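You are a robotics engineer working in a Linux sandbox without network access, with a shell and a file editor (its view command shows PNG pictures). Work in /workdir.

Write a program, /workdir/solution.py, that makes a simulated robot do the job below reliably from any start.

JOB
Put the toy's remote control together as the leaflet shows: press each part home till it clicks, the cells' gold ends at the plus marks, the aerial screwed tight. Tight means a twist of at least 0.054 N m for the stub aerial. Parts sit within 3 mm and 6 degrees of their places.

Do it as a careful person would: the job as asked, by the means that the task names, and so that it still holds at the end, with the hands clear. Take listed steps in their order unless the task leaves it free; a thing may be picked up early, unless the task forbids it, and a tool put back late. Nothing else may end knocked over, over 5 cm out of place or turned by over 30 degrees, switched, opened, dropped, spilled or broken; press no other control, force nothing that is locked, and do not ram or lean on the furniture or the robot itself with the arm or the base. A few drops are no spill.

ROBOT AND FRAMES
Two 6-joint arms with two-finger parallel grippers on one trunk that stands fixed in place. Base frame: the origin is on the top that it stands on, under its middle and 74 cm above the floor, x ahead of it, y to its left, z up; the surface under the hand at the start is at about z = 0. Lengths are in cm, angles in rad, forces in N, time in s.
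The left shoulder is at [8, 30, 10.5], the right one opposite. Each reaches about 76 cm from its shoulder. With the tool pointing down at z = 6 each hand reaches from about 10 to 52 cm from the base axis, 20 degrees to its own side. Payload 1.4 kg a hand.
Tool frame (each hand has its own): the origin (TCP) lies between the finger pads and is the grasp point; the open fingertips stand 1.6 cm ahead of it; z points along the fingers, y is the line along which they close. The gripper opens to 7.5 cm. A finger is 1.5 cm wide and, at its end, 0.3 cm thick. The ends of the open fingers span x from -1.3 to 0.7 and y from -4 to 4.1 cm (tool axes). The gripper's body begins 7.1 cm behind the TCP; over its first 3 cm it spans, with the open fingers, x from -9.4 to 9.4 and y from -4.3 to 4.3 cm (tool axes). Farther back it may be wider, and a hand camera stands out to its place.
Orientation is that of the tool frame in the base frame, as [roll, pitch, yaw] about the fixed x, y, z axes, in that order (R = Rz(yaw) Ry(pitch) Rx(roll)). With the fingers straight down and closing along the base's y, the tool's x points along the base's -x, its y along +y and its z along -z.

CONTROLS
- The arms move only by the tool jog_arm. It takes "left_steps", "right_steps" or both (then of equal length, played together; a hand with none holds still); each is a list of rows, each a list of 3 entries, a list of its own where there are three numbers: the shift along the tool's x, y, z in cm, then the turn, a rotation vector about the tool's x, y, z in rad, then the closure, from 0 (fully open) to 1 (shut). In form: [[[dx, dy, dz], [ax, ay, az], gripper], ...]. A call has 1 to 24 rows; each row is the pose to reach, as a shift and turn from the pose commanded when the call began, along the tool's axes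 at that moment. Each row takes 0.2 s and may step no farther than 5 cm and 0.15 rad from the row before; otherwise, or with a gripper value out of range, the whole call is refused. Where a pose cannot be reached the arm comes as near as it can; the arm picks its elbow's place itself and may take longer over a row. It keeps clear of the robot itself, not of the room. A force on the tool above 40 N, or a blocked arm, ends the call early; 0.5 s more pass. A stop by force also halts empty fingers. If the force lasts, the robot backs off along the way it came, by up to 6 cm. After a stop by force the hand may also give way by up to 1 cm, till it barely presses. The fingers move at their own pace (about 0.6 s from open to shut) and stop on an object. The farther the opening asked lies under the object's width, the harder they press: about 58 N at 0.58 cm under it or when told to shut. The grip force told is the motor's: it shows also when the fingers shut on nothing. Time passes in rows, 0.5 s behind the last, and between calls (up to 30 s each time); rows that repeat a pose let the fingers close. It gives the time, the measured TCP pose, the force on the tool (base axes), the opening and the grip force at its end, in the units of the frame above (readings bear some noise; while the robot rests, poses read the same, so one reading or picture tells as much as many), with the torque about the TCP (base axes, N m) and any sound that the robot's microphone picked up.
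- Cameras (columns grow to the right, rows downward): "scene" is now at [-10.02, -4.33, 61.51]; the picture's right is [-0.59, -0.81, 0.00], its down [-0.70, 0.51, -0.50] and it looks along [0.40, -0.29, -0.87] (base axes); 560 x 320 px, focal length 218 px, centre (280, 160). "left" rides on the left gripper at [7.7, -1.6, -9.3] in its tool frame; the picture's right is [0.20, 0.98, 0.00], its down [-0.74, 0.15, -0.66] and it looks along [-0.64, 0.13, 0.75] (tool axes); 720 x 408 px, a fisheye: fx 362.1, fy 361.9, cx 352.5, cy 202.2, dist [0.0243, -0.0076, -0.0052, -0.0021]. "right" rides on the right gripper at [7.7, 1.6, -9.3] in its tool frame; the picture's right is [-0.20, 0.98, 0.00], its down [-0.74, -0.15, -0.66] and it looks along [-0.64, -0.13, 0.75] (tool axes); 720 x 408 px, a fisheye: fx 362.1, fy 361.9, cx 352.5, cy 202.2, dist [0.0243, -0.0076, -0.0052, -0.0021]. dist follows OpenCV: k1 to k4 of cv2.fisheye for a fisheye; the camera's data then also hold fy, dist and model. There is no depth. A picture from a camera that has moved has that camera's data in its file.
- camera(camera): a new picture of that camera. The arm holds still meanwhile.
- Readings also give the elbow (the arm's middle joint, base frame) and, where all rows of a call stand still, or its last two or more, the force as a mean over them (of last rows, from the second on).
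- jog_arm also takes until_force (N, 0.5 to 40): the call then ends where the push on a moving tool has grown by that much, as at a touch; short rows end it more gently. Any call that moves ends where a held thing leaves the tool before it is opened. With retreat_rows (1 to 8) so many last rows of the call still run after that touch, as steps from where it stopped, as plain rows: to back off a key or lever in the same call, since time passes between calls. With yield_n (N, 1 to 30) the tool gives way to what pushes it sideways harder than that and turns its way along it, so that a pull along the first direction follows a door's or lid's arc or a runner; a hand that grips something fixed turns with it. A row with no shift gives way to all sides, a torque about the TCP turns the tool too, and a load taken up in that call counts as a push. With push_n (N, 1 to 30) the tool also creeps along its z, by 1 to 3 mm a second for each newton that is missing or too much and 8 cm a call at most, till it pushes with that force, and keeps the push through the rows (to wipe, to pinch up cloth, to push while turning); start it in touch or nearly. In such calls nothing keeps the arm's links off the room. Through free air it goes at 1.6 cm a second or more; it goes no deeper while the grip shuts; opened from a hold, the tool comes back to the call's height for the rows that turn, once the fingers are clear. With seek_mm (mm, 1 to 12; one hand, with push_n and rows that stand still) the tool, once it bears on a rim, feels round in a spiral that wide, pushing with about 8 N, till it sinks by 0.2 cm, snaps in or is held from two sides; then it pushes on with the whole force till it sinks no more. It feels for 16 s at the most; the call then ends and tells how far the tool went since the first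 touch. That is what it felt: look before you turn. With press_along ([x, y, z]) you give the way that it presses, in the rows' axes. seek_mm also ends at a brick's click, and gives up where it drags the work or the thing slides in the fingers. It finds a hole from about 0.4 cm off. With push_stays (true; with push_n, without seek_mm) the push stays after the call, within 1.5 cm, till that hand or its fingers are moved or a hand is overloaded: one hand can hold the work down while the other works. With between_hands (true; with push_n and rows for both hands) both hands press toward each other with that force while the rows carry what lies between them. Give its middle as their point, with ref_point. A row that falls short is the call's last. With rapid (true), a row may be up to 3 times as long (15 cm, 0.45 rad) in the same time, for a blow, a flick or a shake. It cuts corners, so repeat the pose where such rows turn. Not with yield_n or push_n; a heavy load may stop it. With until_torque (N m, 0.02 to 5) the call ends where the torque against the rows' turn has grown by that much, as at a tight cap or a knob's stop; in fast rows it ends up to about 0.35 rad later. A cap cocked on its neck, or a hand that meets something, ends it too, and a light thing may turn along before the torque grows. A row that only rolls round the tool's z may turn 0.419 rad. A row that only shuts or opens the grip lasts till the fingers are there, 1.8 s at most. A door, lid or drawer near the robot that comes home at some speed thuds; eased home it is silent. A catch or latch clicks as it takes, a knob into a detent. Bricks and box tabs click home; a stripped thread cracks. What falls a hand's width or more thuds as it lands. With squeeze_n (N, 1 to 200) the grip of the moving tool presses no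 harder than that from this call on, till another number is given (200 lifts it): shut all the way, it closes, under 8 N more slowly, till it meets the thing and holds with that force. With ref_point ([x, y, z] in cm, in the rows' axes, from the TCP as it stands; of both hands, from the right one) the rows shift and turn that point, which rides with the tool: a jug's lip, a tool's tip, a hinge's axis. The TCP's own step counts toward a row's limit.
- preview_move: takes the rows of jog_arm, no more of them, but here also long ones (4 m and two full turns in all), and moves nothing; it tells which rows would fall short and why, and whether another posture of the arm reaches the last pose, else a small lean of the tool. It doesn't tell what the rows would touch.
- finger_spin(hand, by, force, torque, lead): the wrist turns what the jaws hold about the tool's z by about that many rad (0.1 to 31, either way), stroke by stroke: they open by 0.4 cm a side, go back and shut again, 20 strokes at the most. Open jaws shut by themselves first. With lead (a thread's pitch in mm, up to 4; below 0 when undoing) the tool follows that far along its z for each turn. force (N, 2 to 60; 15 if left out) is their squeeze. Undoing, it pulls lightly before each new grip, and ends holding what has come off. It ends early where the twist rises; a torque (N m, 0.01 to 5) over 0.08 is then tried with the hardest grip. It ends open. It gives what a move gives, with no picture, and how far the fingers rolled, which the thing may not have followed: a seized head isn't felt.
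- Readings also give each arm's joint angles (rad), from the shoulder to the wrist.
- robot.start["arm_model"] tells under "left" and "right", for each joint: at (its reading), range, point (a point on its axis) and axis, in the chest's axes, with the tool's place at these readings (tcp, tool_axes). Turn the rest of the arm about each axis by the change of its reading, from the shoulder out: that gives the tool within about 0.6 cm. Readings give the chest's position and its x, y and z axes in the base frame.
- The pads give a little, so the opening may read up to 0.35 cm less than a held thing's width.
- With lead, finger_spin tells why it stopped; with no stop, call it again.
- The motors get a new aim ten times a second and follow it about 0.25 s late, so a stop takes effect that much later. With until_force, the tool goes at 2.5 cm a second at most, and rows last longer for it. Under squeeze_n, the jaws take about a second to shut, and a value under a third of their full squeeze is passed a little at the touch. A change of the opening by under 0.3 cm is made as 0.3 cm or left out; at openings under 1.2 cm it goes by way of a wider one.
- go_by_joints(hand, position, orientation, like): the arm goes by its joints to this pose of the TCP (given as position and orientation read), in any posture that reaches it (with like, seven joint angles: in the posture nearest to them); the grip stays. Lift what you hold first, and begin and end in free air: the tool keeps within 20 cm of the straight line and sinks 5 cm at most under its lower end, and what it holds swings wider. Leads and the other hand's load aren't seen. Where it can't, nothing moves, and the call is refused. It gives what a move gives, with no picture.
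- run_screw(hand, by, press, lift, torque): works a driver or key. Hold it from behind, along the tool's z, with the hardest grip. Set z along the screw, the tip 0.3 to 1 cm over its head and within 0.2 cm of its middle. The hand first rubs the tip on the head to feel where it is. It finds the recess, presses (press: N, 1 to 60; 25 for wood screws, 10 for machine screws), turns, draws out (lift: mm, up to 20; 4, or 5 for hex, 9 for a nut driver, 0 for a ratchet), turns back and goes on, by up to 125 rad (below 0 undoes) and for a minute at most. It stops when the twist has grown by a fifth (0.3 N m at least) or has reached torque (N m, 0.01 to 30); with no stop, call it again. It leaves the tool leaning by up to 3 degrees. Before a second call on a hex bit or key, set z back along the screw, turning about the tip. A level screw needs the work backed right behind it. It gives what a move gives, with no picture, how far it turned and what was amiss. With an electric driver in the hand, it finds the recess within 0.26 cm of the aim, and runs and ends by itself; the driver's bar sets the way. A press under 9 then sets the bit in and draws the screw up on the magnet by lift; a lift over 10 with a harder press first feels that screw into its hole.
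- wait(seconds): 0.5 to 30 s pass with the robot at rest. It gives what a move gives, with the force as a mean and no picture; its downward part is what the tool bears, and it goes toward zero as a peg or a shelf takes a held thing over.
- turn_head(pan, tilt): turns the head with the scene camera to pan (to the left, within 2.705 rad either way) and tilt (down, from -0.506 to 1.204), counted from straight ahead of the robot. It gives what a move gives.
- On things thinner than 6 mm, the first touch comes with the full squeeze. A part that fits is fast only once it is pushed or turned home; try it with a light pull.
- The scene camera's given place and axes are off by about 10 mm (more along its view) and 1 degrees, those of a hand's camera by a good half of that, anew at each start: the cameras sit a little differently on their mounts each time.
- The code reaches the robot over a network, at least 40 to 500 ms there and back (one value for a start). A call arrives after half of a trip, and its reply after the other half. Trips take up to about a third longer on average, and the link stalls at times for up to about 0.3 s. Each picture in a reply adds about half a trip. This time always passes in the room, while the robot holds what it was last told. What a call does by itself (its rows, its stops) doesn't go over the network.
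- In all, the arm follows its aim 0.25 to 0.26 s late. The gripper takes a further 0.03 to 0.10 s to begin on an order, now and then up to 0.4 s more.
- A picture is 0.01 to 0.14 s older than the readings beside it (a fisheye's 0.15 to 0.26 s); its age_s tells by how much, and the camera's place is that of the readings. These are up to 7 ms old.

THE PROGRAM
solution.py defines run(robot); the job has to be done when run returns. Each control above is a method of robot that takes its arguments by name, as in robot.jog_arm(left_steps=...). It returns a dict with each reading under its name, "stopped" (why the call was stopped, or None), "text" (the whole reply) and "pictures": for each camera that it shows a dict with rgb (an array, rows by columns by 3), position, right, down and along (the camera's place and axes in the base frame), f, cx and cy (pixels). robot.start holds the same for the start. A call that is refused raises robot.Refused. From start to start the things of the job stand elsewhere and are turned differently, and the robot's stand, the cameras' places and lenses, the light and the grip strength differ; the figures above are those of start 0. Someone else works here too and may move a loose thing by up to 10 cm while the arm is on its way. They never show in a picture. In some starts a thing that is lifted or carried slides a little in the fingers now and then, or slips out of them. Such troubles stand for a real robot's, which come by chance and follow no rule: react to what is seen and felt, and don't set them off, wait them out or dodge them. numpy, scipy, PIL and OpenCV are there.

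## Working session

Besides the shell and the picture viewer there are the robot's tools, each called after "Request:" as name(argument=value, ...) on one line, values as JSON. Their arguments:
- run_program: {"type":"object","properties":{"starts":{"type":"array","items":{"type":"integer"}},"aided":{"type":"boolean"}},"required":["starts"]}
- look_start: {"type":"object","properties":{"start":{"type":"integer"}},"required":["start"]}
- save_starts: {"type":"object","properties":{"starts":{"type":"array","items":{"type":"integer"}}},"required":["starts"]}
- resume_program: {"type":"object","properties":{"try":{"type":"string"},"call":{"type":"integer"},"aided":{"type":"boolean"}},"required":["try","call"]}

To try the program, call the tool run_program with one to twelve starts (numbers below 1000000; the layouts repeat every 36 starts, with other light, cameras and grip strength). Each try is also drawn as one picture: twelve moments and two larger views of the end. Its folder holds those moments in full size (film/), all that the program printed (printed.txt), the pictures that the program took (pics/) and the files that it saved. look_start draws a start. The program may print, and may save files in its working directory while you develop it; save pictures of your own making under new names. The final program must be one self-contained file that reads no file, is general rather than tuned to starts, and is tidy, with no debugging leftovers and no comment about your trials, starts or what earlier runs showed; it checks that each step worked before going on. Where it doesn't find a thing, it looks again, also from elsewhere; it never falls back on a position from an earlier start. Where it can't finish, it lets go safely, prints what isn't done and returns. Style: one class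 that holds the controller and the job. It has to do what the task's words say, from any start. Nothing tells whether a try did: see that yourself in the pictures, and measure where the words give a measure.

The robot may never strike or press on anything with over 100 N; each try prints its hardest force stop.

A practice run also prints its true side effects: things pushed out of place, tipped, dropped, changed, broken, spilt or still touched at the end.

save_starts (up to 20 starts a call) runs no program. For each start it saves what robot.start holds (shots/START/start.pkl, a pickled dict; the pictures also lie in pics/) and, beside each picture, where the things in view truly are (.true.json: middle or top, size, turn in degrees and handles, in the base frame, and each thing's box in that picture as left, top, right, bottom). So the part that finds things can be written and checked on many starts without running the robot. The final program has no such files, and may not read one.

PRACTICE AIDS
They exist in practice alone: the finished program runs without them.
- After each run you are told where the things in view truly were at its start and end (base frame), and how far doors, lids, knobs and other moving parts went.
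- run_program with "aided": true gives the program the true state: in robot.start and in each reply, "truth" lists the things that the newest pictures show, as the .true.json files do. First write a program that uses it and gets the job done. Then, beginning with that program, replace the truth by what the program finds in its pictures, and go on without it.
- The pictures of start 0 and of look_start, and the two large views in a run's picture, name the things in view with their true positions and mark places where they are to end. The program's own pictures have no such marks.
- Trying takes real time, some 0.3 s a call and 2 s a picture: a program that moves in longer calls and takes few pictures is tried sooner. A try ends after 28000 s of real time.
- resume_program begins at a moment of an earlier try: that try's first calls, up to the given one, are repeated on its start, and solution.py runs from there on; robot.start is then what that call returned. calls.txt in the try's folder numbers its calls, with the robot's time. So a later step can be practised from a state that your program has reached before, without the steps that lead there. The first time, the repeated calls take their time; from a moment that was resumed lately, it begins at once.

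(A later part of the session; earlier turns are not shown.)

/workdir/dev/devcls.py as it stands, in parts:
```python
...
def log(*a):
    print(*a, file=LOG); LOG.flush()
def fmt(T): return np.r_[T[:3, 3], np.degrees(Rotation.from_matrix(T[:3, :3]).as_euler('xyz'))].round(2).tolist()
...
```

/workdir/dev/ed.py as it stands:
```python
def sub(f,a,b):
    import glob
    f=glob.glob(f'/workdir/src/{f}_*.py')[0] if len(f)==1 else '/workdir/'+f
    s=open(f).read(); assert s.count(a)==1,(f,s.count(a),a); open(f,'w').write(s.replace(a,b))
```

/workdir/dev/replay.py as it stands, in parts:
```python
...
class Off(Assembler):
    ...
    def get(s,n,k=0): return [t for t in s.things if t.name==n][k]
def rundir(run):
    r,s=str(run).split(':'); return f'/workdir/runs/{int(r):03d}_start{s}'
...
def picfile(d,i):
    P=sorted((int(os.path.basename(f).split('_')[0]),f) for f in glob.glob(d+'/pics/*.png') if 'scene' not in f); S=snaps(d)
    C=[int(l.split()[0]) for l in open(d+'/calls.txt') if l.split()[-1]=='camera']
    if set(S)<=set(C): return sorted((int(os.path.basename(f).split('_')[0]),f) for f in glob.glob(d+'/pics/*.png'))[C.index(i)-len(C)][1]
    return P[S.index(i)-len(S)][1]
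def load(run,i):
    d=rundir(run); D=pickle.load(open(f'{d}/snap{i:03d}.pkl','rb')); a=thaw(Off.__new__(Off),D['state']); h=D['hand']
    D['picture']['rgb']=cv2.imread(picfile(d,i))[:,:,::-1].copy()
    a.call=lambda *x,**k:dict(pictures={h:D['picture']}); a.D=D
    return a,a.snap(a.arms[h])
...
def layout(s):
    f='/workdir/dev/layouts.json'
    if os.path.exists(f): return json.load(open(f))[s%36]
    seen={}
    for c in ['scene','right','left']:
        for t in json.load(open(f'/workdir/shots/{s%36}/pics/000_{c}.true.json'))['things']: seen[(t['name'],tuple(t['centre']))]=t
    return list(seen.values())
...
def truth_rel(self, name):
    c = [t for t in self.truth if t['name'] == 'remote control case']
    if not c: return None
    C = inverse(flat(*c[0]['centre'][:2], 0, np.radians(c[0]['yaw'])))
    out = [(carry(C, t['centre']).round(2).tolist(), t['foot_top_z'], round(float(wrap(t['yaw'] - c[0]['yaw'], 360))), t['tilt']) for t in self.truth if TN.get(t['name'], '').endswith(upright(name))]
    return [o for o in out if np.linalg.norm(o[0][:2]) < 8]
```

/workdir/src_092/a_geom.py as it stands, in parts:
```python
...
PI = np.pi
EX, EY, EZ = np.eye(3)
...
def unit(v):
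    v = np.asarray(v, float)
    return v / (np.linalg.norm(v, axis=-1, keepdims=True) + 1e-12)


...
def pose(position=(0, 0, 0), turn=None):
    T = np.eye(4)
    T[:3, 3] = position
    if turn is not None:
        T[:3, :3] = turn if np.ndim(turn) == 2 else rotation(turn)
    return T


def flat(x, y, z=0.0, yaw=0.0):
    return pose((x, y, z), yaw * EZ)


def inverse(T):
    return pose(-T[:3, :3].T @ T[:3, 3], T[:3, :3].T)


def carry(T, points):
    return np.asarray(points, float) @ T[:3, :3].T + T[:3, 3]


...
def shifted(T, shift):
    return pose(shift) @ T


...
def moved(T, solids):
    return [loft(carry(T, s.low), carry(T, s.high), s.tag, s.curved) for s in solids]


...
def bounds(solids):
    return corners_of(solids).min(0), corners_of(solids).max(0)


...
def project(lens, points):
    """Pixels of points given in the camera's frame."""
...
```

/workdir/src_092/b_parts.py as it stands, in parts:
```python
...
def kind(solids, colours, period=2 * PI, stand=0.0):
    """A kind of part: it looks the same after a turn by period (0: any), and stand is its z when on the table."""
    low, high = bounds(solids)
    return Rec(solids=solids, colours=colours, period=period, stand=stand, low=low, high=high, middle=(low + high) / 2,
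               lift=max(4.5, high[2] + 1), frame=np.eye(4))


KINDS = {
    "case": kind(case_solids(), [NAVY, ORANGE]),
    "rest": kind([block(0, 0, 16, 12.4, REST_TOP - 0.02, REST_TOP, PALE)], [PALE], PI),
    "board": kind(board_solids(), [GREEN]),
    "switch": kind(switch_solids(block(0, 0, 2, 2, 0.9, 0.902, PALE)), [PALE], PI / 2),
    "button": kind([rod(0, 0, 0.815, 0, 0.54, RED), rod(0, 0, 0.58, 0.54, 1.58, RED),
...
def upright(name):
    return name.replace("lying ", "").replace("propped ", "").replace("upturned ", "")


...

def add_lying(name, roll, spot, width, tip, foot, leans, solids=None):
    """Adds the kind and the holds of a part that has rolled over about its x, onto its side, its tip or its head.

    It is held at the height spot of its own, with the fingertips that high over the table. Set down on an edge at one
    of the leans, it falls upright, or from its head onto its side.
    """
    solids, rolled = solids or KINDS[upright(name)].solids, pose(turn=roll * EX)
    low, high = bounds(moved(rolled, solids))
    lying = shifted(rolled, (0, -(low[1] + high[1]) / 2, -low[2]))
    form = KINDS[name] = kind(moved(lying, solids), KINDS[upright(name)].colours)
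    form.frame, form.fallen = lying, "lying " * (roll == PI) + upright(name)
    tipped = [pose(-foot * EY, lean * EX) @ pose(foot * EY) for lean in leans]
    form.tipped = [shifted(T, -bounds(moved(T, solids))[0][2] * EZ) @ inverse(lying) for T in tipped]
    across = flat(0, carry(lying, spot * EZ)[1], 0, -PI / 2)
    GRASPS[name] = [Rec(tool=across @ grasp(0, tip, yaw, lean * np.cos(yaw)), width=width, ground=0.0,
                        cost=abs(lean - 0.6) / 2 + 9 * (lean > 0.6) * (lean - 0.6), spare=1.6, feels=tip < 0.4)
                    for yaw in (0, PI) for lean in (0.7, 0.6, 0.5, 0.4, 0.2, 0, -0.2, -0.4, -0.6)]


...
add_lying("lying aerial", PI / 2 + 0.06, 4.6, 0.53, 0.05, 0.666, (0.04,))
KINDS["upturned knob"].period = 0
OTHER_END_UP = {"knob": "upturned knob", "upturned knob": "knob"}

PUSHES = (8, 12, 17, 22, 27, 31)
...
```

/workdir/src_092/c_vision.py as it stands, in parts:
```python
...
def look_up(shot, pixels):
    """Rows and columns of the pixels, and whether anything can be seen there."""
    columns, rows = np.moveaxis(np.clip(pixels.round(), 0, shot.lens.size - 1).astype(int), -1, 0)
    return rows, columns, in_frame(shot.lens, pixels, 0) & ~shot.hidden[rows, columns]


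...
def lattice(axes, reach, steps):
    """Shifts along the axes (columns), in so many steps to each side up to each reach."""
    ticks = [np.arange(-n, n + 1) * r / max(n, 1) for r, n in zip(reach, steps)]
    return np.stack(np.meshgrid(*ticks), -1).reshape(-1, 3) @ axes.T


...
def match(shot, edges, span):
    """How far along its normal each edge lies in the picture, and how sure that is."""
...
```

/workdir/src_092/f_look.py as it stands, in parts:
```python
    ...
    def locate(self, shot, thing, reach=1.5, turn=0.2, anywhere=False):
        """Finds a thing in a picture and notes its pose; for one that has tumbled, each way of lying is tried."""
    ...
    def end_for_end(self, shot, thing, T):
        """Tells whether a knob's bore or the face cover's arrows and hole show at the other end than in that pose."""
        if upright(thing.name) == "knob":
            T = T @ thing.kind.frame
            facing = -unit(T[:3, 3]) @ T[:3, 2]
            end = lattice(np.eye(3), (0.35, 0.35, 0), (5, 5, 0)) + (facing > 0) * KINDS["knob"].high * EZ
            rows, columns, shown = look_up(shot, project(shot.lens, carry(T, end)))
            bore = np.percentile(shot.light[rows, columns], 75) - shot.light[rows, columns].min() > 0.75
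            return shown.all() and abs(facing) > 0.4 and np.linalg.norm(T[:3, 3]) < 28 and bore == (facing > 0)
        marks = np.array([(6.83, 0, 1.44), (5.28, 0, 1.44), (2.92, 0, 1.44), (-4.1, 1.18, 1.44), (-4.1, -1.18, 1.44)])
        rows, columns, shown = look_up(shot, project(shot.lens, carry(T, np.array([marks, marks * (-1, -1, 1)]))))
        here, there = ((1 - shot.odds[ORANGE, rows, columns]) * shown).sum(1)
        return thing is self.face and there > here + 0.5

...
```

```bash
cd /workdir; awk '/STEP 9 /,0' runs/092_start278/log.txt | grep -v "^ loc.*\(case\|rest\|cover\)" | cut -c1-170 | head -50; sed -n 1,194p src/f_look.py
```

```text
STEP 9 module CHECKPOINT 364
 loc 366 r module q0.86 s0.80 n75 [37.52, -36.04, -0.17, -0.08, -0.39, -2.22] e0.4 0.1s
   plan c366 ('module', 'right', (0.2980679176101065), (0.0), None)
 loc 369 r module q0.94 s0.77 n102 [37.43, -36.0, -0.01, -0.34, -0.31, -2.51] e0.3 0.2s
 loc 372 r module q0.94 s0.82 n113 [37.5, -35.9, -0.09, -0.41, -0.53, -2.23] e0.2 0.1s
   touch c374 35.69 19.89 -0.14 -179.41 1.25 -91.99 F 0.2 -0.4 2.1 o 4.23
   floor c374 -0.037670460948086015
   grip c380 2.53 50.7 [-1.4, 0.6, -0.2]
   hold c380 [0.01, -0.09, 0.06] [-0.2, -0.1, -0.2]
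   !! c382 stopped in row 7 (right hand): the held thing left the tool; the commanded pose is now the measured one ['stopped in row 7 (right hand): the held thing left th
   TROUBLE c382 the module has slipped out
   SLIP module [38.74, -19.4, 9.93, -0.35, -11.43, 33.08] since grip 4.7
      at jog:1049 < jog:2656 < play:1059 < go:1140 < travel:1165 < approach:1855 < bring:2362 < fit_part:2444
   LANDED [([40.4, -24.3, 0.7], [0.0, 1.3], 21.0, 90)]
 loc 388 r module q0.58 s0.72 n54 [41.28, -24.88, -0.97, 0.26, -0.01, 21.22] e1.0 0.9s
 loc 390 r module q0.54 s0.76 n40 [40.63, -24.42, -0.41, 0.08, 0.13, 23.97] e0.3 1.0s
 loc 393 l module q0.48 s0.61 n39 [40.71, -25.47, -0.08, -0.59, -0.14, 29.22] e1.2 1.0s
   plan c393 ('module', 'right', (0.9985792990211811), (0.0), None)
 loc 397 r module q0.82 s0.78 n76 [40.68, -24.29, -0.39, 0.18, -0.19, 21.43] e0.3 0.2s
 loc 400 r module q0.84 s0.77 n88 [40.67, -24.44, -0.24, -0.09, -0.12, 21.12] e0.3 0.1s
   touch c402 24.14 23.01 0.2 179.99 12.18 -68.62 F -0.3 0.6 3.0 o 4.2
   floor c402 0.060931453306691585
   grip c408 2.53 51.0 [-0.1, 0.3, -0.2]
   hold c408 [0.03, 0.08, -0.02] [0.3, -0.4, -0.1]
 held 411 module () q0.84 s0.81 n53 d [-0.13, -0.0, -0.04] [-0.1, -1.2, 0.3] open 2.53
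   miss c411 [0.11, 0.07, -0.09] [-0.2, -0.7, -0.2]
 held 413 module () q0.69 s0.60 n47 d [0.01, 0.02, 0.0] [0.1, 0.2, -0.2] open 2.53
   miss c413 [0.14, 0.13, 0.14] [-0.4, -0.2, 0.1]
 held 415 module () q0.63 s0.42 n35 d [-0.03, -0.02, 0.01] [-0.1, -0.1, 0.2] open 2.53
 held 415 module (True,) q0.51 s0.41 n40 d [0.09, 0.0, -0.2] [-0.1, -2.2, 0.1] open 2.53
   miss c415 [-0.16, -0.04, -0.22] [-0.1, 0.4, 0.0]
 held 417 module () q0.70 s0.58 n46 d [0.02, 0.0, -0.01] [-0.0, 0.2, -0.0] open 2.53
   miss c417 [-0.0, -0.1, 0.23] [-0.3, 0.3, 0.1]
   touch c419 -1.85 1.08 1.71 0.02 -0.23 -179.94 F -0.8 0.0 4.2 o 2.53
 held 420 module () q0.65 s0.29 n31 d [-0.05, -0.0, 0.01] [0.1, -0.0, -0.5] open 2.53
   miss c420 [-0.0, 0.03, 0.36] [-0.0, -0.3, 0.6]
   TAP c420 -1.9 1.12 1.72 -0.04 -0.31 -179.43 F -0.8 0.0 4.2 o 2.53
      truth [([-1.42, 1.18, 2.5], [1.9, 3.2], 0, 91)]
   press c421 -1.92 1.01 1.6 0.07 -0.42 -179.3 F 0.5 -0.5 10.2 o 2.53
   press c422 -1.95 1.07 1.68 0.01 -0.47 -179.43 F 0.0 0.0 2.6 o 2.53
   press c423 -1.9 0.98 1.56 0.18 -0.41 -179.4 F -0.3 0.2 14.8 o 2.53
   press c424 -1.86 0.98 1.53 0.29 -0.3 -179.38 F -1.2 -0.8 19.0 o 2.53
   press c425 -1.87 0.88 1.44 0.35 -0.18 -179.25 F -0.9 -0.3 22.9 o 2.53
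   press c426 -1.6 0.76 1.08 0.73 0.51 -179.29 F -0.2 0.0 27.5 o 2.53
   press c427 -1.57 0.75 0.9 0.84 0.62 -179.27 F -1.4 -0.9 29.9 o 2.53
   press c428 -1.94 1.0 1.7 0.07 -0.42 -179.3 F 0.2 -1.3 2.9 o 2.53
 held 429 module () q0.71 s0.32 n35 d [-0.0, 0.0, 0.0] [0.1, -0.1, -0.3] open 2.53
   miss c429 [-0.0, 0.03, 0.35] [-0.2, -0.5, 0.7]
   TAP c429 -1.9 1.12 1.71 -0.22 -0.53 -179.31 F 0.2 -1.3 2.9 o 2.53
      truth [([-1.52, 1.17, 2.5], [1.9, 3.2], -2, 90)]

    # ------------------------------------------------------------ looking with the hands

    def calibrate_camera(self, arm):
        """Finds where the camera sits on its hand from the outline of the open fingers."""
        picture = self.call("camera", camera=arm.hand)["pictures"][arm.hand]
        arm.white = table_colour(picture)
        given = inverse(camera_of(picture)) @ tool_of(self.reading, arm.hand)
        shot = develop(picture, arm.white, None)
        shot.hidden[335:] = True
        fingers = finger_solids(self.opening(arm))
        _, guess = search(shot, fingers, [DARK], given, lattice(np.eye(3), (1.2, 1.2, 1.6), (6, 6, 4)), count=600)
        result = fit([(shot, fingers, [])], guess, belief(given, [0.5, 0.5, 0.6] + [0.012] * 3), (10, 7, 5, 3, 2, 1.5))
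        arm.mount = inverse(result.pose)
        if result.quality < 0.55 and len(self.shunned) < 4:
            raise RuntimeError(f"the {arm.hand} fingers can't be made out")

    def snap(self, arm):
        """A new picture, with the hand's own fingers masked."""
        picture = self.call("camera", camera=arm.hand)["pictures"][arm.hand]
        shot = develop(picture, arm.white, self.tool(arm) @ arm.mount)
        shot.arm, shot.joints = arm, self.joints(arm) - arm.bias
        shot.fingers = finger_solids(self.opening(arm)), inverse(arm.mount)
        shot.hidden = paint(shot, *shot.fingers)
        shot.hidden[392:] = True
        shot.hidden[345:, :290] = shot.hidden[345:, 420:] = True
        return shot

    def solids(self, thing):
        """A thing's solids; the case's include what sits fast in it."""
        if thing is not self.case:
            return thing.kind.solids
        return sum([moved(t.seated, t.kind.solids) for t in self.things if t.fast], thing.kind.solids)

    def masked(self, shot, thing):
        """The shot without what may hide a thing: its neighbours, parts loose in the case and the part held."""
        view = inverse(shot.camera)
        hidden = shot.hidden.copy()
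        for t in self.things:
            if t is thing or t.pose is None or t.fast or t is self.rest or t is self.case:
                continue
            vague = t.seated is not None or t.tumbled and thing is self.case
            if t is shot.arm.held:
                hidden |= paint(shot, t.kind.solids, inverse(shot.arm.mount) @ t.in_tool, 1)
            elif t.holder is None and t.kind is not thing.kind and (t.trust > SURE or vague):
                hidden |= paint(shot, t.kind.solids, view @ t.pose, 9 if vague else 1)
        return Rec(**dict(vars(shot), hidden=hidden))

    def beyond(self, thing, spot):
        """How far a spot lies outside a thing, as seen from above."""
        if thing.pose is None or thing.holder is not None:
            return np.inf
        return box_gaps([column(thing.pose, thing.kind.low, thing.kind.high)], np.array([(*spot[:2], 0)]))[0]

    def support(self, thing, spot):
        """The height at which a thing lies at a spot. It is not firm when astray, nor is a cell at the rest's edge."""
        gap = np.inf if thing.name in LARGE else self.beyond(self.rest, spot)
        perched = thing.name == "cell" and -0.8 < gap < 2.9
        raised = 0.45 if perched else (gap < 0) * (1.5 if thing.name == "board" else REST_TOP)
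        if thing.astray and self.beyond(self.case, spot) < 1.5:
            raised = 2.65 if self.face.fast and self.beyond(self.face, spot) < 0.3 else 1.5
        return Rec(height=thing.kind.stand + raised, raised=raised > 0, firm=not (perched or thing.astray))

    def lying_belief(self, shot, thing, T):
        """A thing that lies firm lies flat, as far as the arm's own pose is known. A long one astray may lean."""
        world = shot.camera @ T
        support = self.support(thing, world[:2, 3])
        level = flat(*world[:2, 3], world[2, 3] if thing.astray else support.height, yaw_of(world))
        if may_lean(thing):
            level = level @ pose(turn=np.arctan2(world[2, 1], world[2, 2]) * EX)
        J = np.kron(np.eye(2), level[:3, :3].T) @ sensitivity(shot.arm, shot.joints + shot.arm.bias, world[:3, 3])
        own = [3, 3, 0.15, 0.01, 0.01, 0.5] if support.firm else [3, 3, 0.15, 0.01, 0.15, 0.5]
        if thing.astray:
            own[2:5] = 0.8, 0.2, 0.2
        spread = J @ shot.arm.spread @ J.T + np.diag(np.square(own))
        return Rec(pose=inverse(shot.camera) @ level, information=np.linalg.inv(spread), rise=np.sqrt(spread[2, 2]))

    def remote_in(self, shot):
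        return [(self.solids(self.case), inverse(shot.camera) @ self.case.pose)]

    def rate(self, shot, thing, T, prior, spans=(6, 4, 2.5, 1.5), others=()):
        """Fits a thing's edges, beginning at T in the camera's frame, and rates the fit by edges and colours."""
        solids = self.solids(thing)
        result = fit([(shot, solids, others)], T, prior, spans)
        probes = probes_of(solids, result.pose, 2000, others)
        result.score = likeness(shot, probes, thing.kind.colours, result.pose[None], 0.05)[0]
        result.merit = result.score + result.quality if result.count > 15 else 0.0
        result.trust = result.merit * result.count / (result.count + 15)
        return result

    def examine(self, shot, thing, guess, reach, turn):
        """The best fit of a thing that lies within reach and turn of a guessed pose."""
        solids, colours, period = self.solids(thing), thing.kind.colours, thing.kind.period
        view = inverse(shot.camera)
        T = view @ guess
        others = self.remote_in(shot) if thing.astray else []
        results = [self.rate(shot, thing, T, self.lying_belief(shot, thing, T), others=others)] if turn < 1 else []
        if results and results[0].quality > 0.72 and results[0].score > 0.5:
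            return results[0]
        axes = np.c_[view[:3, :2], unit(T[:3, 3]) / abs(view[:3, 2] @ unit(T[:3, 3]))]
        rise = self.lying_belief(shot, thing, T).rise
        size = (thing.kind.high - thing.kind.low)[:2].max()
        step = 0.09 if size > 10 else 0.26
        count = int(min(turn, period / 2) / step)
        turns = np.arange(-count, count + 1) * step
        _, T = search(shot, solids, colours, T, lattice(axes, (reach, reach, 0), (6, 6, 0)), turns)
        if thing.astray:
            results.append(self.rate(shot, thing, T, self.lying_belief(shot, thing, T), others=others))
        shifts = lattice(axes, (reach / 5, reach / 5, 1.5 * rise), (4, 4, 2 if rise > 0.3 else 0))
        for flip in (0, PI) if count * step > 2 and size > 4 else (0,):
            for roll in (0, 0.45, -0.45, 0.9, -0.9) if may_lean(thing) and thing.tumbled else (0,):
                _, fine = search(shot, solids, colours, T @ flat(0, 0, 0, flip) @ pose(turn=roll * EX), shifts,
                                 np.array([0, -1, 1]) * step / 3 if period else (0,), 500)
                results.append(self.rate(shot, thing, fine, self.lying_belief(shot, thing, fine), others=others))
        return max(results, key=lambda result: result.merit)

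    def rivals(self, shot, thing, T):
        """The other small things that are taken to lie where this one would, at that pose in the camera's frame."""
        middle, twins = carry(shot.camera @ T, thing.kind.middle), max(1.4, np.linalg.norm(T[:3, 3]) / 12)
        others = [t for t in self.things[len(LARGE):] if t is not thing and t.pose is not None and t.holder is None]
        gaps = [np.linalg.norm((carry(t.pose, t.kind.middle) - middle)[:2]) for t in others]
        return [t for t, gap in zip(others, gaps) if thing.name not in LARGE and (
            gap < twins if upright(t.name) == upright(thing.name) else gap < 1.4 and t.seated is None)]

    def plausible(self, shot, thing, T):
        """Tells whether a thing can lie at that pose in the camera's frame, and is not just a bit of the remote."""
        middle = carry(shot.camera @ T, thing.kind.middle)
        if not self.may_lie(middle[None])[0]:
            return False
        if not thing.astray:
            return not (thing.tumbled and thing.handled and self.beyond(self.case, middle) < -0.3)
        points = carry(T, probes_of(thing.kind.solids, T, 300).points)
        rows, columns, _ = look_up(shot, project(shot.lens, points))
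        own = sum(shot.odds[colour, rows, columns] for colour in thing.kind.colours)
        alike = [NAVY, PALE, DARK, STEEL] if thing.kind.colours == [DARK] else thing.kind.colours
        behind = np.isin(cast(self.remote_in(shot), unit(points))[1], alike)
        borne = any(self.beyond(t, middle) < thing.kind.high[0] + 0.5 for t in self.things if t is not thing)
        return borne and 0.3 < middle[2] < 8 and (thing.name in LARGE or own @ behind < 0.65 * own.sum())

    def candidates(self, shot, thing, reach, turn, anywhere):
        """The good fits of a thing near where it was last seen, else anywhere in the picture.

        A faint fit will do for a small part that shows just where it was last seen well.
        """
        def good(result):
            clear = result.quality > 0.45 and result.score > 0.25 and result.merit > 0.9
            faint = known and result.quality > 0.5 and result.score > 0.15
            expected = faint and np.linalg.norm(offset(thing.pose, shot.camera @ result.pose)[:2]) < 1
            if not (clear or expected or result.quality > 0.62 and result.count > 200):
                return False
            return self.plausible(shot, thing, result.pose) and not any(
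                upright(t.name) == upright(thing.name) or t.trust > result.trust
                for t in self.rivals(shot, thing, result.pose))

        view, results = self.masked(shot, thing), []
        known = thing.pose is not None and thing.trust > SURE and thing.name not in LARGE
        if thing.tumbled and thing.pose is not None:
            height = max(self.support(thing, thing.pose[:2, 3]).height, thing.astray * thing.pose[2, 3])
            guess = flat(*thing.pose[:2, 3], height, yaw_of(thing.pose))
            results = [self.examine(view, thing, guess, *scope) for scope in ((1.0, 0.2), (reach, PI))]
        elif thing.pose is not None:
            results = [self.examine(view, thing, thing.pose, reach, turn if thing.trust else PI)]
        results = [result for result in results if good(result)]
        if anywhere and not any(result.merit > 1.2 for result in results):
            reach = 0.6 + (thing.kind.high - thing.kind.low).max() / 4
            others = [self.examine(view, thing, guess, reach, PI) for guess in self.patches(view, thing)[:4]]
            least = max([result.merit + 0.15 for result in results], default=1.05)
            results += [result for result in others if good(result) and result.merit > least and result.quality > 0.5]
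        return results

    def locate(self, shot, thing, reach=1.5, turn=0.2, anywhere=False):
        """Finds a thing in a picture and notes its pose; for one that has tumbled, each way of lying is tried."""
        known = thing.name, thing.astray
        names = [name for name in KINDS if upright(name) == upright(thing.name)]
        if thing.astray or thing.tumbled and thing.handled:
            self.locate(shot, self.case)
        forms = [(name, astray) for name in names for astray in (False, True) if thing.handled or not astray]
        found = []
        for name, astray in forms if thing.tumbled else [known]:
            reshape(thing, name, astray)
            for result in self.candidates(shot, thing, reach, turn, anywhere):
                inside = thing.tumbled and self.beyond(self.case, (shot.camera @ result.pose)[:2, 3]) < 0
                doubt = 0.2 * (astray != inside) + 0.05 * (name != known[0])
                found.append((result.merit - doubt, (name, astray), result))
        _, form, best = max(found, key=lambda entry: entry[0], default=(0, known, None))
        reshape(thing, *form)
        if best is not None:
            if self.end_for_end(shot, thing, best.pose):
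                reshape(thing, OTHER_END_UP.get(thing.name, thing.name), thing.astray)
                turned = best.pose @ flat(0, 0, 0, PI)
                best = self.rate(self.masked(shot, thing), thing, turned, self.lying_belief(shot, thing, turned))
            self.note(shot, thing, best)
        return best
```

```bash
cd /workdir; cat dev/cat.py | head -40; python dev/cat.py 3 auto 92:278:369r,372r,388r,390r,393r,397r,400r,411r 2>&1 | tail -2
```

```text
# cat.py scale crop run:start:ids ...
import sys,os,cv2,numpy as np
exec(open('/workdir/dev/replay.py').read())
sc=float(sys.argv[1]); mode=sys.argv[2]; ims=[]
for spec in sys.argv[3:]:
  run_,ids=spec.rsplit(':',1); d=rundir(run_)
  for i in ids.split(','):
    raw=i.endswith('r'); cl=i.endswith('c'); i=int(i.rstrip('rc')); a,shot=load(run_,i); F=[]
    try:
        f=open(f'{d}/fit{i:03d}.pkl','rb')
        while not raw: F.append(pickle.load(f))
    except (EOFError,FileNotFoundError): pass
    F=[(n,a.solids(a.case) if n=='case' else KINDS[n].solids,T) for n,s,T in F]
    F=list({(n,)+tuple((T[:3,3]/3).round()):(n,s,T) for n,s,T in F}.values())
    items=[visible_edges(shot,s,T,[(b[1],b[2]) for b in F if b[0]!=n],0.12/sc).pixels for n,s,T in F]
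    crop=None if mode=='auto' and items else [0,0,720,408] if mode in('full','auto') else [int(v) for v in mode.split(',')]
    ims.append(draw(classes(shot)[:,:,::-1] if cl else a.D['picture']['rgb'],items[-1:] if crop is None else items,crop,sc,text=f'{run_}:{i}'))
cv2.imwrite('/workdir/pics/m.png',sheet(ims,1560))
```

View /workdir/pics/m.png

```text
read_image /workdir/pics/m.png failed: ret.returncode=1, ret.stderr=b'convert: the picture is 1560x9792 pixels; each side may be at most 4096\n'
```

```bash
cd /workdir; cat > /tmp/c.py <<'EOF'
exec(open('/workdir/dev/replay.py').read())
ims=[]
for spec in sys.argv[1:]:
  run_,ids=spec.rsplit(':',1); d=rundir(run_)
  for i in map(int,ids.split(',')):
    a,shot=load(run_,i); f=open(f'{d}/fit{i:03d}.pkl','rb'); F=[]
    try:
        while 1: F.append(pickle.load(f))
    except EOFError: pass
    n,s,T=[x for x in F if 'module' in x[0]][-1]; p=project(shot.lens,carry(T,KINDS[n].middle)).astype(int)
    im=np.pad(a.D['picture']['rgb'],((50,50),(50,50),(0,0)))[p[1]+5:p[1]+95,p[0]+5:p[0]+95,::-1]
    im=cv2.resize(im,None,fx=4,fy=4,interpolation=cv2.INTER_CUBIC); cv2.putText(im,f'{run_}:{i}',(3,14),0,0.5,(255,255,255)); ims.append(im)
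while len(ims)%4: ims.append(ims[0]*0)
cv2.imwrite('/workdir/pics/m.png',np.vstack([np.hstack(ims[k:k+4]) for k in range(0,len(ims),4)]))
EOF
export OMP_NUM_THREADS=1; grep "^ loc.*module q" runs/092_start278/log.txt | cut -c1-110 | tail -22;  python /tmp/c.py 92:278:369,372,388,390,393,397,400,411
```

```text
 loc 650 r module q0.91 s0.74 n78 [18.7, 15.1, 2.08, 1.06, -21.73, 0.38] e0.4 0.4s
 loc 652 r module q0.85 s0.80 n106 [18.86, 15.04, 2.04, 1.85, -22.07, -0.02] e0.2 0.3s
 loc 671 l module q0.58 s0.45 n64 [20.05, 1.8, 0.24, -0.65, -0.34, 30.27] e0.3 0.5s
 loc 676 r module q0.73 s0.76 n52 [20.28, 2.37, -0.62, -0.29, 0.0, 31.66] e0.4 0.2s
 loc 680 l module q0.84 s0.77 n87 [19.56, 1.62, -0.09, -0.32, -0.29, 30.45] e0.7 0.2s
 loc 683 l module q0.82 s0.79 n79 [19.5, 1.63, -0.11, -0.1, 0.09, 30.29] e0.7 0.2s
 loc 784 l module q0.54 s0.48 n50 [18.31, 24.58, -0.06, 0.07, -1.0, 90.65] e0.3 1.0s
 loc 787 r module q0.68 s0.65 n51 [17.82, 24.15, 0.66, 0.14, -1.15, 84.38] e0.4 1.0s
 loc 792 r module q0.82 s0.62 n34 [17.98, 24.54, 0.06, -0.14, -0.18, 82.3] e0.2 0.9s
 loc 794 l module q0.58 s0.44 n64 [18.1, 24.56, 0.23, -0.62, -1.1, 89.38] e0.2 1.1s
 loc 797 r module q0.73 s0.67 n51 [17.79, 24.37, 0.56, -0.52, -1.07, 83.68] e0.3 1.0s
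 loc 800 l module q0.56 s0.44 n60 [18.1, 24.58, 0.21, -0.63, -1.15, 89.35] e0.2 0.4s
 loc 805 l module q0.65 s0.75 n68 [17.94, 24.19, -0.03, -0.03, 0.34, 87.96] e0.3 0.2s
 loc 808 l module q0.73 s0.73 n70 [17.84, 23.76, -0.73, -0.09, 0.39, 88.82] e0.7 0.2s
 loc 834 r module q0.75 s0.76 n51 [20.65, 2.47, -0.62, -0.2, -0.1, 32.12] e0.4 0.9s
 loc 837 r module q0.83 s0.78 n95 [20.64, 2.2, -0.21, 0.7, -0.17, 31.14] e0.2 0.2s
 loc 840 r module q0.81 s0.76 n87 [20.6, 2.2, -0.07, 0.54, -0.03, 30.54] e0.2 0.2s
 loc 935 r module q0.46 s0.58 n38 [18.26, 6.42, -0.02, -0.19, -0.3, 170.17] e0.2 1.4s
 loc 938 l module q0.57 s0.40 n46 [17.91, 5.85, 0.12, 0.45, -0.71, 179.67] e0.4 1.4s
 loc 940 l module q0.67 s0.72 n50 [18.57, 5.61, -0.89, -0.33, 0.3, -179.77] e0.7 1.1s
 loc 943 l module q0.58 s0.63 n67 [17.81, 5.94, 0.25, 0.54, -0.27, -0.97] e0.5 0.4s
 loc 945 l module q0.56 s0.65 n57 [17.74, 5.96, 0.09, 0.64, -0.27, -179.65] e0.5 0.2s
```

View /workdir/pics/m.png

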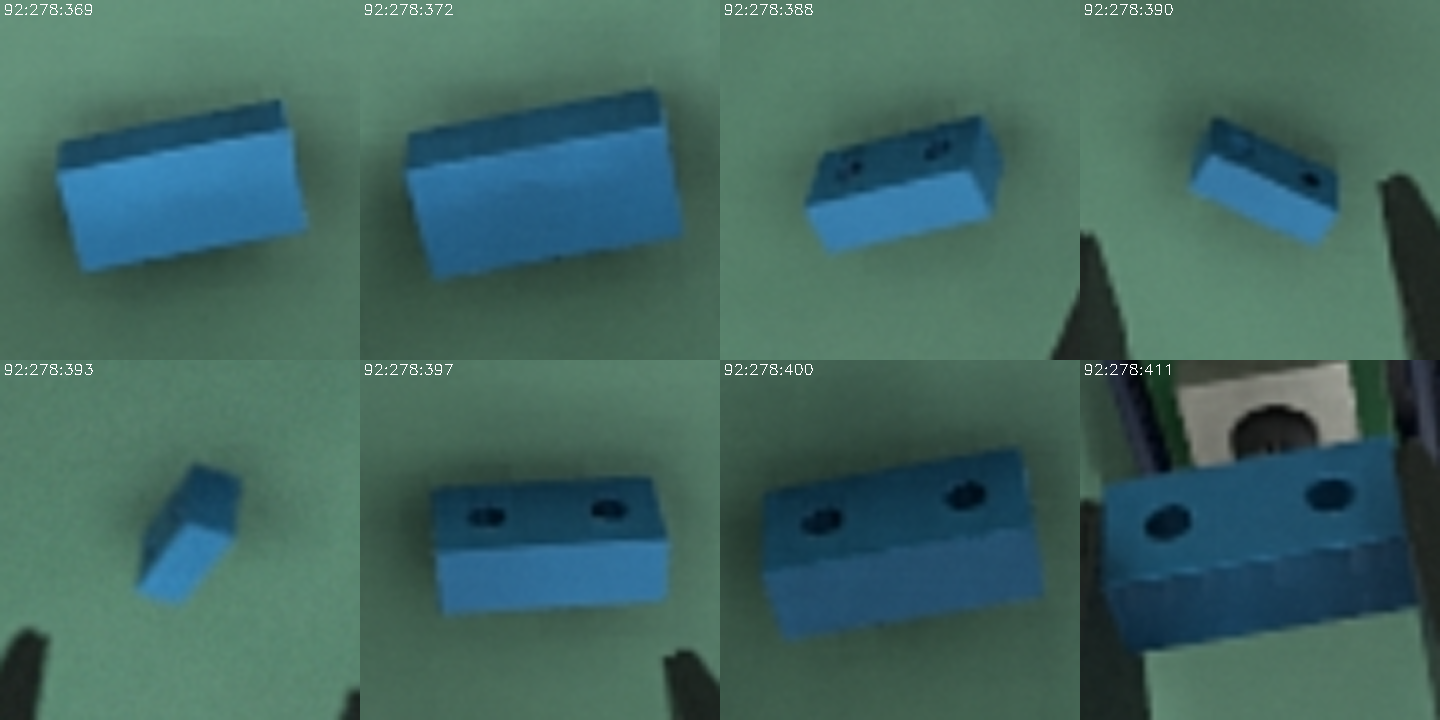

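```bash
cd /workdir; python - <<'EOF'
import glob,re,collections
S=collections.defaultdict(list); n=0
for f in sorted(glob.glob('runs/*/log.txt')):
    L=open(f).read().split('\n'); n+=any('STEP 16' in l for l in L) and any('STEP 5 ' in l for l in L)
    last=None
    for l in L:
        m=re.match(r'\s+SLIP ([a-z ]+) \[(.*?)\]',l)
        if m: last=(m.group(1),float(m.group(2).split(',')[2]))
        if 'LANDED' in l and last:
            v=eval(l.split('LANDED')[1]); S[last[0]].append((f[5:8]+':'+f.split('start')[1].split('/')[0],round(last[1]),[(x[1][1],x[3]) for x in v])); last=None
print(n)
for k,v in S.items(): print(k,len(v)); print('   ',v)
EOF
```

```text
116
face cover 3
    [('042:108', 5, [(1.4, 0)]), ('048:155', 4, [(1.4, 0)]), ('081:217', 4, [(1.4, 0)])]
case 9
    [('042:111', 5, [(3.4, 0)]), ('060:173', 5, [(3.4, 0)]), ('081:217', 4, [(3.4, 0)]), ('081:217', 6, [(5.3, 8)]), ('081:217', 4, [(3.4, 0)]), ('081:219', 5, [(3.4, 0)]), ('081:220', 4, [(3.4, 0)]), ('081:225', 5, [(3.4, 0)]), ('084:246', 5, [(3.4, 0)])]
lying switch 8
    [('042:112', 6, [(2.0, 90), (2.0, 90)]), ('045:127', 5, [(2.0, 90), (2.0, 90)]), ('081:220', 10, [(2.0, 90)]), ('081:222', 2, [(2.0, 90), (4.1, 0)]), ('081:222', 6, [(2.2, 115)]), ('084:246', 15, [(2.2, 115)]), ('089:274', 3, [(2.0, 90)]), ('089:274', 6, [(2.0, 90)])]
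board 6
    [('042:117', 12, [(2.0, 4)]), ('060:173', 6, [(2.6, 0)]), ('078:203', 3, [(2.4, 0)]), ('081:225', 15, [(2.2, 13)]), ('081:226', 5, [(2.6, 0)]), ('084:243', 3, [(3.3, 60)])]
aerial 1
    [('045:127', 8, [(1.5, 94)])]
switch 5
    [('045:128', 6, [(5.0, 0)]), ('049:156', 4, [(4.1, 0), (4.6, 0)]), ('049:166', 6, [(4.1, 0), (2.2, 115)]), ('078:201', 4, [(2.7, 0)]), ('084:246', 5, [(2.2, 115)])]
module 3
    [('047:132', 4, [(0.9, 0)]), ('049:165', 4, [(0.9, 0)]), ('092:278', 10, [(1.3, 90)])]
cell 6
    [('047:138', 6, [(1.5, 6)]), ('047:138', 5, [(1.7, 44)]), ('049:165', 6, [(2.3, 34), (2.2, 19)]), ('060:175', 6, [(1.5, 10)]), ('078:201', 5, [(1.5, 12), (2.2, 19)]), ('092:285', 5, [(1.6, 157)])]
battery cover 4
    [('047:143', 4, [(1.2, 0)]), ('048:151', 5, [(1.2, 0)]), ('048:152', 9, [(1.9, 3)]), ('075:161', 5, [(1.2, 0)])]
propped switch 1
    [('049:166', 4, [(2.0, 90)])]
knob 4
    [('049:166', 8, [(1.2, 180)]), ('082:228', 17, [(1.8, 89)]), ('082:231', 6, [(1.2, 0)]), ('084:246', 7, [(1.6, 90)])]
button 1
    [('092:276', 17, [(1.8, 0)])]
```

```bash
cd /workdir; cat > /tmp/e.py <<'EOF'
exec(open('dev/ed.py').read())
sub('b', '''def add_lying(name, roll, spot, width, tip, foot, leans, solids=None):
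    """Adds the kind and the holds of a part that has rolled over about its x, onto its side, its tip or its head.

    It is held at the height spot of its own, with the fingertips that high over the table. Set down on an edge at one
    of the leans, it falls upright, or from its head onto its side.
    """
    solids, rolled = solids or KINDS[upright(name)].solids, pose(turn=roll * EX)
    low, high = bounds(moved(rolled, solids))
    lying = shifted(rolled, (0, -(low[1] + high[1]) / 2, -low[2]))
    form = KINDS[name] = kind(moved(lying, solids), KINDS[upright(name)].colours)
    form.frame, form.fallen = lying, "lying " * (roll == PI) + upright(name)
    tipped = [pose(-foot * EY, lean * EX) @ pose(foot * EY) for lean in leans]
    form.tipped = [shifted(T, -bounds(moved(T, solids))[0][2] * EZ) @ inverse(lying) for T in tipped]
    across = flat(0, carry(lying, spot * EZ)[1], 0, -PI / 2)
''', '''def add_lying(name, roll, spot, width, tip, foot, leans, solids=None, axis=np.eye(4)):
    """Adds the kind and the holds of a part that has rolled about the x of axis, onto its side, its tip or its head.

    It is held at the height spot of its own, with the fingertips that high over the table. Set down on an edge at one
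    of the leans, it falls upright, or from its head onto its side.
    """
    solids, rolled = moved(inverse(axis), solids or KINDS[upright(name)].solids), pose(turn=roll * EX)
    low, high = bounds(moved(rolled, solids))
    lying = shifted(rolled, (0, -(low[1] + high[1]) / 2, -low[2]))
    form = KINDS[name] = kind(moved(axis @ lying, solids), KINDS[upright(name)].colours)
    form.frame, form.fallen = axis @ lying @ inverse(axis), "lying " * (roll == PI) + upright(name)
    tipped = [axis @ pose(-foot * EY, lean * EX) @ pose(foot * EY) for lean in leans]
    form.tipped = [shifted(T, -bounds(moved(T, solids))[0][2] * EZ) @ inverse(axis @ lying) for T in tipped]
    across = axis @ flat(0, carry(lying, spot * EZ)[1], 0, -PI / 2)
''')
sub('b', '''KINDS["upturned knob"].period = 0
OTHER_END_UP = {"knob": "upturned knob", "upturned knob": "knob"}
''', '''add_lying("lying module", PI / 2, 0.43, 2.6, 0.35, 0.65, (0.45, 0.7), axis=flat(0, 0, 0, PI / 2))
add_lying("upturned module", PI, 0.43, 2.6, 0.25, 0.65, (1.88,), axis=flat(0, 0, 0, PI / 2))
KINDS["upturned knob"].period, KINDS["upturned module"].period = 0, PI
OTHER_END_UP = {a: b for name in ("knob", "module") for a, b in permutations((name, "upturned " + name))}

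# The patch of a part's underside in which its bores lie, and how much darker than the rest they are at the least.
BORES = {"knob": ((0.35, 0.35, 0), 0.75), "module": ((0.25, 0.9, 0), 0.35)}
''')
sub('f', '''        """Tells whether a knob's bore or the face cover's arrows and hole show at the other end than in that pose."""
        if upright(thing.name) == "knob":
            T = T @ thing.kind.frame
            facing = -unit(T[:3, 3]) @ T[:3, 2]
            end = lattice(np.eye(3), (0.35, 0.35, 0), (5, 5, 0)) + (facing > 0) * KINDS["knob"].high * EZ
            rows, columns, shown = look_up(shot, project(shot.lens, carry(T, end)))
            bore = np.percentile(shot.light[rows, columns], 75) - shot.light[rows, columns].min() > 0.75
''', '''        """Tells whether a part's bores or the face cover's arrows and hole show at the other end than in that pose."""
        name = upright(thing.name)
        if name in BORES:
            T, (patch, darkness) = T @ thing.kind.frame, BORES[name]
            facing = -unit(T[:3, 3]) @ T[:3, 2]
            end = lattice(np.eye(3), patch, (5, 5 + 8 * (name == "module"), 0)) + (facing > 0) * KINDS[name].high * EZ
            rows, columns, shown = look_up(shot, project(shot.lens, carry(T, end)))
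            bore = np.percentile(shot.light[rows, columns], 75) - shot.light[rows, columns].min() > darkness
''')
EOF
python /tmp/e.py; sed -n 1,20p src/a_geom.py; grep -n "def lattice" -A8 src/*.py; grep -n "def develop" -A30 src/c_vision.py
```

```text
"""Assembles the toy's remote control with two arms and their cameras.

Lengths are in cm and angles in rad. Poses are 4 x 4 matrices. Every part has a
solid model whose edges are fitted to the hand cameras' pictures; the part in the
fingers is steered to its seat by what one picture shows of both.
"""
from types import SimpleNamespace as Rec

import cv2
import numpy as np
from scipy.ndimage import distance_transform_edt
from scipy.sparse.csgraph import dijkstra
from scipy.spatial import ConvexHull
from scipy.spatial.transform import Rotation

PI = np.pi
EX, EY, EZ = np.eye(3)
DOWN = np.diag([-1.0, 1.0, -1.0])


src/c_vision.py:101:def lattice(axes, reach, steps):
src/c_vision.py-102-    """Shifts along the axes (columns), in so many steps to each side up to each reach."""
src/c_vision.py-103-    ticks = [np.arange(-n, n + 1) * r / max(n, 1) for r, n in zip(reach, steps)]
src/c_vision.py-104-    return np.stack(np.meshgrid(*ticks), -1).reshape(-1, 3) @ axes.T
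src/c_vision.py-105-
src/c_vision.py-106-
src/c_vision.py-107-def visible_edges(shot, solids, T, others, spacing):
src/c_vision.py-108-    """The body's edge points that show, with their pixels, normals and the tags on either side."""
src/c_vision.py-109-    points, directions = edge_points(solids, inverse(T)[:3, 3], spacing)
24:def develop(picture, white, camera):
25-    """A picture with each pixel's odds of showing each of the colours."""
26-    ratio = ((picture["rgb"] + 4.0) / white).astype(np.float32)
27-    logs = np.log(cv2.GaussianBlur(ratio, (0, 0), 0.6))
28-    light, red, blue = logs.mean(2), logs[..., 0] - logs[..., 1], logs[..., 2] - logs[..., 1]
29-    odds = np.zeros((STEEL + 1,) + light.shape, np.float32)
30-    for tag, l, r, b, spread in TONES:
31-        misfit = ((light - l) / 0.3) ** 2 + ((red - r) ** 2 + (blue - b) ** 2) / spread ** 2
32-        odds[tag] = np.maximum(odds[tag], (1 + misfit / 6) ** -4)
33-    odds /= odds.sum(0) + 0.002
34-    odds[STEEL] = odds[PALE] + odds[DARK]
35-    return Rec(lens=lens_of(picture), camera=camera, odds=odds, image=np.sqrt(ratio), light=light,
36-               hidden=np.zeros(light.shape, bool))
37-
38-
39-def paint(shot, solids, T, grow=2):
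40-    """The pixels that the solids cover; T places them in the camera's frame."""
41-    mask = np.zeros(shot.light.shape, np.uint8)
42-    for s in solids:
43-        points = carry(T, np.vstack([s.low, s.high, (s.low + s.high) / 2]))
44-        points = points[points[:, 2] > 0.5]
45-        if len(points) > 2:
46-            cv2.fillConvexPoly(mask, cv2.convexHull(project(shot.lens, points).round().astype(np.int32)), 1)
47-    return cv2.dilate(mask, np.ones((2 * grow + 1,) * 2, np.uint8)) > 0
48-
49-
50-def look_up(shot, pixels):
51-    """Rows and columns of the pixels, and whether anything can be seen there."""
52-    columns, rows = np.moveaxis(np.clip(pixels.round(), 0, shot.lens.size - 1).astype(int), -1, 0)
53-    return rows, columns, in_frame(shot.lens, pixels, 0) & ~shot.hidden[rows, columns]
54-
```

```bash
cd /workdir; export OMP_NUM_THREADS=1; cat > /tmp/e.py <<'EOF'
exec(open('dev/ed.py').read())
sub('f', "(5, 5 + 8 * (name == \"module\"), 0)", "(5, 12, 0)")
sub('b', '''OTHER_END_UP = {a: b for name in ("knob", "module") for a, b in permutations((name, "upturned " + name))}
''', '''OTHER_END_UP = {"knob": "upturned knob", "upturned knob": "knob",
                "module": "upturned module", "upturned module": "module"}
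''')
EOF
python /tmp/e.py
cat > /tmp/m.py <<'EOF'
exec(open('/workdir/dev/replay.py').read())
import re
def contrast(shot,T):
    facing=-unit(T[:3,3])@T[:3,2]
    end=lattice(np.eye(3),BORES['module'][0],(5,12,0))+(facing>0)*KINDS['module'].high*EZ
    r,c,s=look_up(shot,project(shot.lens,carry(T,end)))
    return round(facing,2), round(np.linalg.norm(T[:3,3])), s.all(), round(float(np.percentile(shot.light[r,c],75)-shot.light[r,c].min()),2)
C=[]
for d in sorted(glob.glob('runs/089_start*')+glob.glob('runs/092_start*')+glob.glob('runs/084_start*')):
    run=d[5:8]+':'+d.split('start')[1]
    if run=='092:278': continue
    for i in sorted({int(m.group(1)) for m in re.finditer(r' loc (\d+) . module q',open(d+'/log.txt').read())}):
        f=open(f'{d}/fit{i:03d}.pkl','rb'); F=[]
        try:
            while 1: F.append(pickle.load(f))
        except EOFError: pass
        T=[x for x in F if x[0]=='module'][-1][2]
        if np.linalg.norm(T[:3,3])>28: continue
        a,shot=load(run,i); c=contrast(shot,T)
        if c[2]: C.append((c[3],run,i,c))
C.sort(); print(len(C),[c[0] for c in C[::10]],C[-5:])
EOF
python /tmp/m.py
cat > /tmp/m2.py <<'EOF'
exec(open('/tmp/m.py').read().split('C=[]')[0])
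txt=open('runs/092_start278/log.txt').read()
for i in sorted({int(m.group(1)) for m in re.finditer(r' loc (\d+) . module q',txt)}):
    if i<385: continue
    a,shot=load('92:278',i); m=a.get('module'); m.tumbled=True; m.seated=None
    r=a.locate(shot,m,3.0,0.3,anywhere=True)
    tr=[(t['centre'],t['foot_top_z'],t['yaw'],t['tilt']) for t in json.load(open(picfile(rundir('92:278'),i).replace('.png','.true.json')))['things'] if 'module' in t['name']] if os.path.exists(picfile(rundir('92:278'),i).replace('.png','.true.json')) else ''
    print(i,m.name,m.astray,None if r is None else (round(r.quality,2),round(r.score,2),fmt(m.pose),contrast(shot,r.pose@m.kind.frame)),tr)
EOF
python /tmp/m2.py; grep "truth\|TROUBLE" runs/092_start278/log.txt | tail -60 | awk '/TROUBLE/{print last; print} {last=$0}' | cut -c1-120
```

```text
124 [0.02, 0.03, 0.04, 0.05, 0.06, 0.06, 0.07, 0.07, 0.08, 0.09, 0.11, 0.15, 0.24] [(0.19, '084:241', 393, (np.float64(0.87), 15, np.True_, 0.19)), (0.24, '092:280', 363, (np.float64(0.98), 15, np.True_, 0.24)), (0.26, '084:249', 305, (np.float64(0.95), 18, np.True_, 0.26)), (0.39, '092:285', 318, (np.float64(0.85), 16, np.True_, 0.39)), (0.4, '084:249', 308, (np.float64(0.94), 16, np.True_, 0.4))]
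388 lying module False (np.float64(0.9), np.float64(0.78), [40.49, -24.65, -0.24, 0.29, -0.44, 21.13], (np.float64(-0.5), 21, np.True_, 0.64)) 
390 lying module False (np.float64(0.91), np.float64(0.73), [40.45, -24.6, -0.28, 0.09, -0.54, 21.35], (np.float64(-0.49), 26, np.True_, 1.0)) 
393 lying module False (np.float64(0.92), np.float64(0.69), [40.31, -24.92, -0.07, 0.08, -0.36, 20.77], (np.float64(-0.23), 26, np.True_, 0.16)) 
397 lying module False (np.float64(0.95), np.float64(0.8), [40.37, -24.43, -0.17, -0.13, -0.51, 21.15], (np.float64(-0.57), 17, np.True_, 1.21)) 
400 lying module False (np.float64(0.95), np.float64(0.82), [40.42, -24.53, -0.16, -0.23, -0.95, 20.78], (np.float64(-0.61), 14, np.True_, 1.29)) 
495 lying module True (np.float64(0.83), np.float64(0.71), [18.58, 1.3, 1.99, 2.49, 2.14, 87.55], (np.float64(0.46), 20, np.True_, 0.25)) 
499 lying module True (np.float64(0.66), np.float64(0.29), [19.07, 1.16, 1.61, -0.85, -2.47, 87.84], (np.float64(-0.6), 16, np.True_, 2.49)) 
502 lying module True (np.float64(0.82), np.float64(0.54), [18.91, 1.01, 1.8, 0.97, -0.07, 88.92], (np.float64(-0.2), 15, np.True_, 0.43)) 
520 lying module False (np.float64(0.87), np.float64(0.69), [25.82, 11.72, -0.03, -0.6, -0.98, -31.78], (np.float64(-0.52), 20, np.True_, 0.59)) 
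524 lying module False (np.float64(0.95), np.float64(0.77), [25.79, 11.98, 0.14, 0.43, 0.85, -30.97], (np.float64(0.61), 17, np.True_, 0.26)) 
526 lying module False (np.float64(0.95), np.float64(0.73), [25.8, 11.96, 0.13, -0.25, 1.03, -30.52], (np.float64(0.64), 15, np.True_, 0.24)) 
646 lying module True (np.float64(0.85), np.float64(0.74), [18.51, 15.0, 1.89, 0.17, -1.86, 1.26], (np.float64(-0.39), 20, np.True_, 0.32)) 
650 module True (np.float64(0.89), np.float64(0.77), [18.38, 15.06, 2.13, -1.19, 19.34, -1.22], (np.float64(0.61), 18, np.True_, 0.05)) 
652 lying module True (np.float64(0.85), np.float64(0.8), [18.7, 15.03, 1.81, 0.55, -1.91, 0.23], (np.float64(-0.57), 15, np.True_, 0.66)) 
671 lying module False (np.float64(0.94), np.float64(0.63), [19.78, 1.84, 0.07, 0.26, -0.62, -149.67], (np.float64(0.07), 20, np.True_, 0.28)) 
676 lying module False (np.float64(0.89), np.float64(0.75), [19.94, 1.86, 0.03, 0.32, -0.47, 30.67], (np.float64(-0.48), 26, np.True_, 0.74)) 
680 lying module False (np.float64(0.94), np.float64(0.8), [19.77, 1.77, -0.02, -0.75, 1.46, 30.88], (np.float64(0.66), 17, np.True_, 0.23)) 
683 lying module False (np.float64(0.96), np.float64(0.83), [19.72, 1.77, -0.04, 0.13, 1.52, 30.1], (np.float64(0.66), 15, np.True_, 0.15)) 
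784 lying module False (np.float64(0.93), np.float64(0.67), [18.02, 24.39, -0.09, -0.26, -0.62, 89.69], (np.float64(-0.04), 20, np.True_, 0.34)) 
787 lying module False (np.float64(0.89), np.float64(0.74), [17.95, 24.72, 0.07, 0.17, -0.78, 87.78], (np.float64(-0.81), 26, np.True_, 1.5)) 
792 lying module False (np.float64(0.86), np.float64(0.69), [17.95, 24.46, -0.09, 0.11, 0.29, -92.41], (np.float64(0.79), 46, np.True_, 0.45)) 
794 lying module False (np.float64(0.93), np.float64(0.65), [18.0, 24.36, -0.04, -0.36, 0.08, 89.36], (np.float64(-0.05), 20, np.True_, 0.33)) 
797 lying module False (np.float64(0.88), np.float64(0.76), [17.91, 24.76, 0.08, 0.04, -0.7, 87.21], (np.float64(-0.81), 26, np.True_, 1.58)) 
800 lying module False (np.float64(0.94), np.float64(0.65), [17.98, 24.38, -0.02, -0.32, -0.68, 89.49], (np.float64(-0.05), 20, np.True_, 0.41)) 
805 lying module False (np.float64(0.95), np.float64(0.75), [17.94, 24.45, 0.14, -0.38, 0.51, 88.68], (np.float64(0.46), 17, np.True_, 0.13)) 
808 lying module False (np.float64(0.94), np.float64(0.8), [17.88, 24.43, 0.1, -0.1, 0.62, 89.02], (np.float64(0.53), 15, np.True_, 0.15)) 
834 lying module False (np.float64(0.9), np.float64(0.75), [20.35, 2.05, -0.11, 0.16, -0.33, 30.48], (np.float64(-0.5), 26, np.True_, 0.42)) 
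837 lying module False (np.float64(0.94), np.float64(0.81), [20.3, 2.0, 0.07, -0.33, -0.85, 29.59], (np.float64(-0.57), 16, np.True_, 0.98)) 
840 lying module False (np.float64(0.95), np.float64(0.82), [20.38, 2.06, -0.01, 0.22, -1.01, 30.08], (np.float64(-0.6), 14, np.True_, 1.26)) 
935 lying module False (np.float64(0.9), np.float64(0.68), [18.12, 6.1, 0.04, -0.27, -0.29, -179.75], (np.float64(0.27), 26, np.True_, 0.11)) 
938 lying module False (np.float64(0.92), np.float64(0.57), [18.12, 6.04, -0.01, -0.36, 0.67, -0.59], (np.float64(0.07), 28, np.True_, 0.31)) 
940 lying module False (np.float64(0.93), np.float64(0.69), [17.93, 5.91, -0.02, 0.28, 0.25, -179.54], (np.float64(0.48), 22, np.True_, 0.07)) 
943 lying module False (np.float64(0.93), np.float64(0.73), [18.02, 5.94, 0.24, -0.03, -0.05, -0.07], (np.float64(0.34), 16, np.True_, 0.65)) 
945 lying module False (np.float64(0.95), np.float64(0.75), [17.98, 5.97, 0.21, -0.28, 0.07, 0.04], (np.float64(0.34), 15, np.True_, 0.74)) 
      truth [([-2.4, 1.1, 2.6], [1.9, 3.2], -176, 86)]
   TROUBLE c770 the module does not go onto its pins
      truth [([-2.0, 1.1, 2.5], [1.8, 3.2], -178, 96)]
   TROUBLE c908 the module does not go onto its pins
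      truth [([-2.08, 1.04, 2.5], [1.9, 3.2], -155, 91)]
   TROUBLE c1034 the module does not go onto its pins
```

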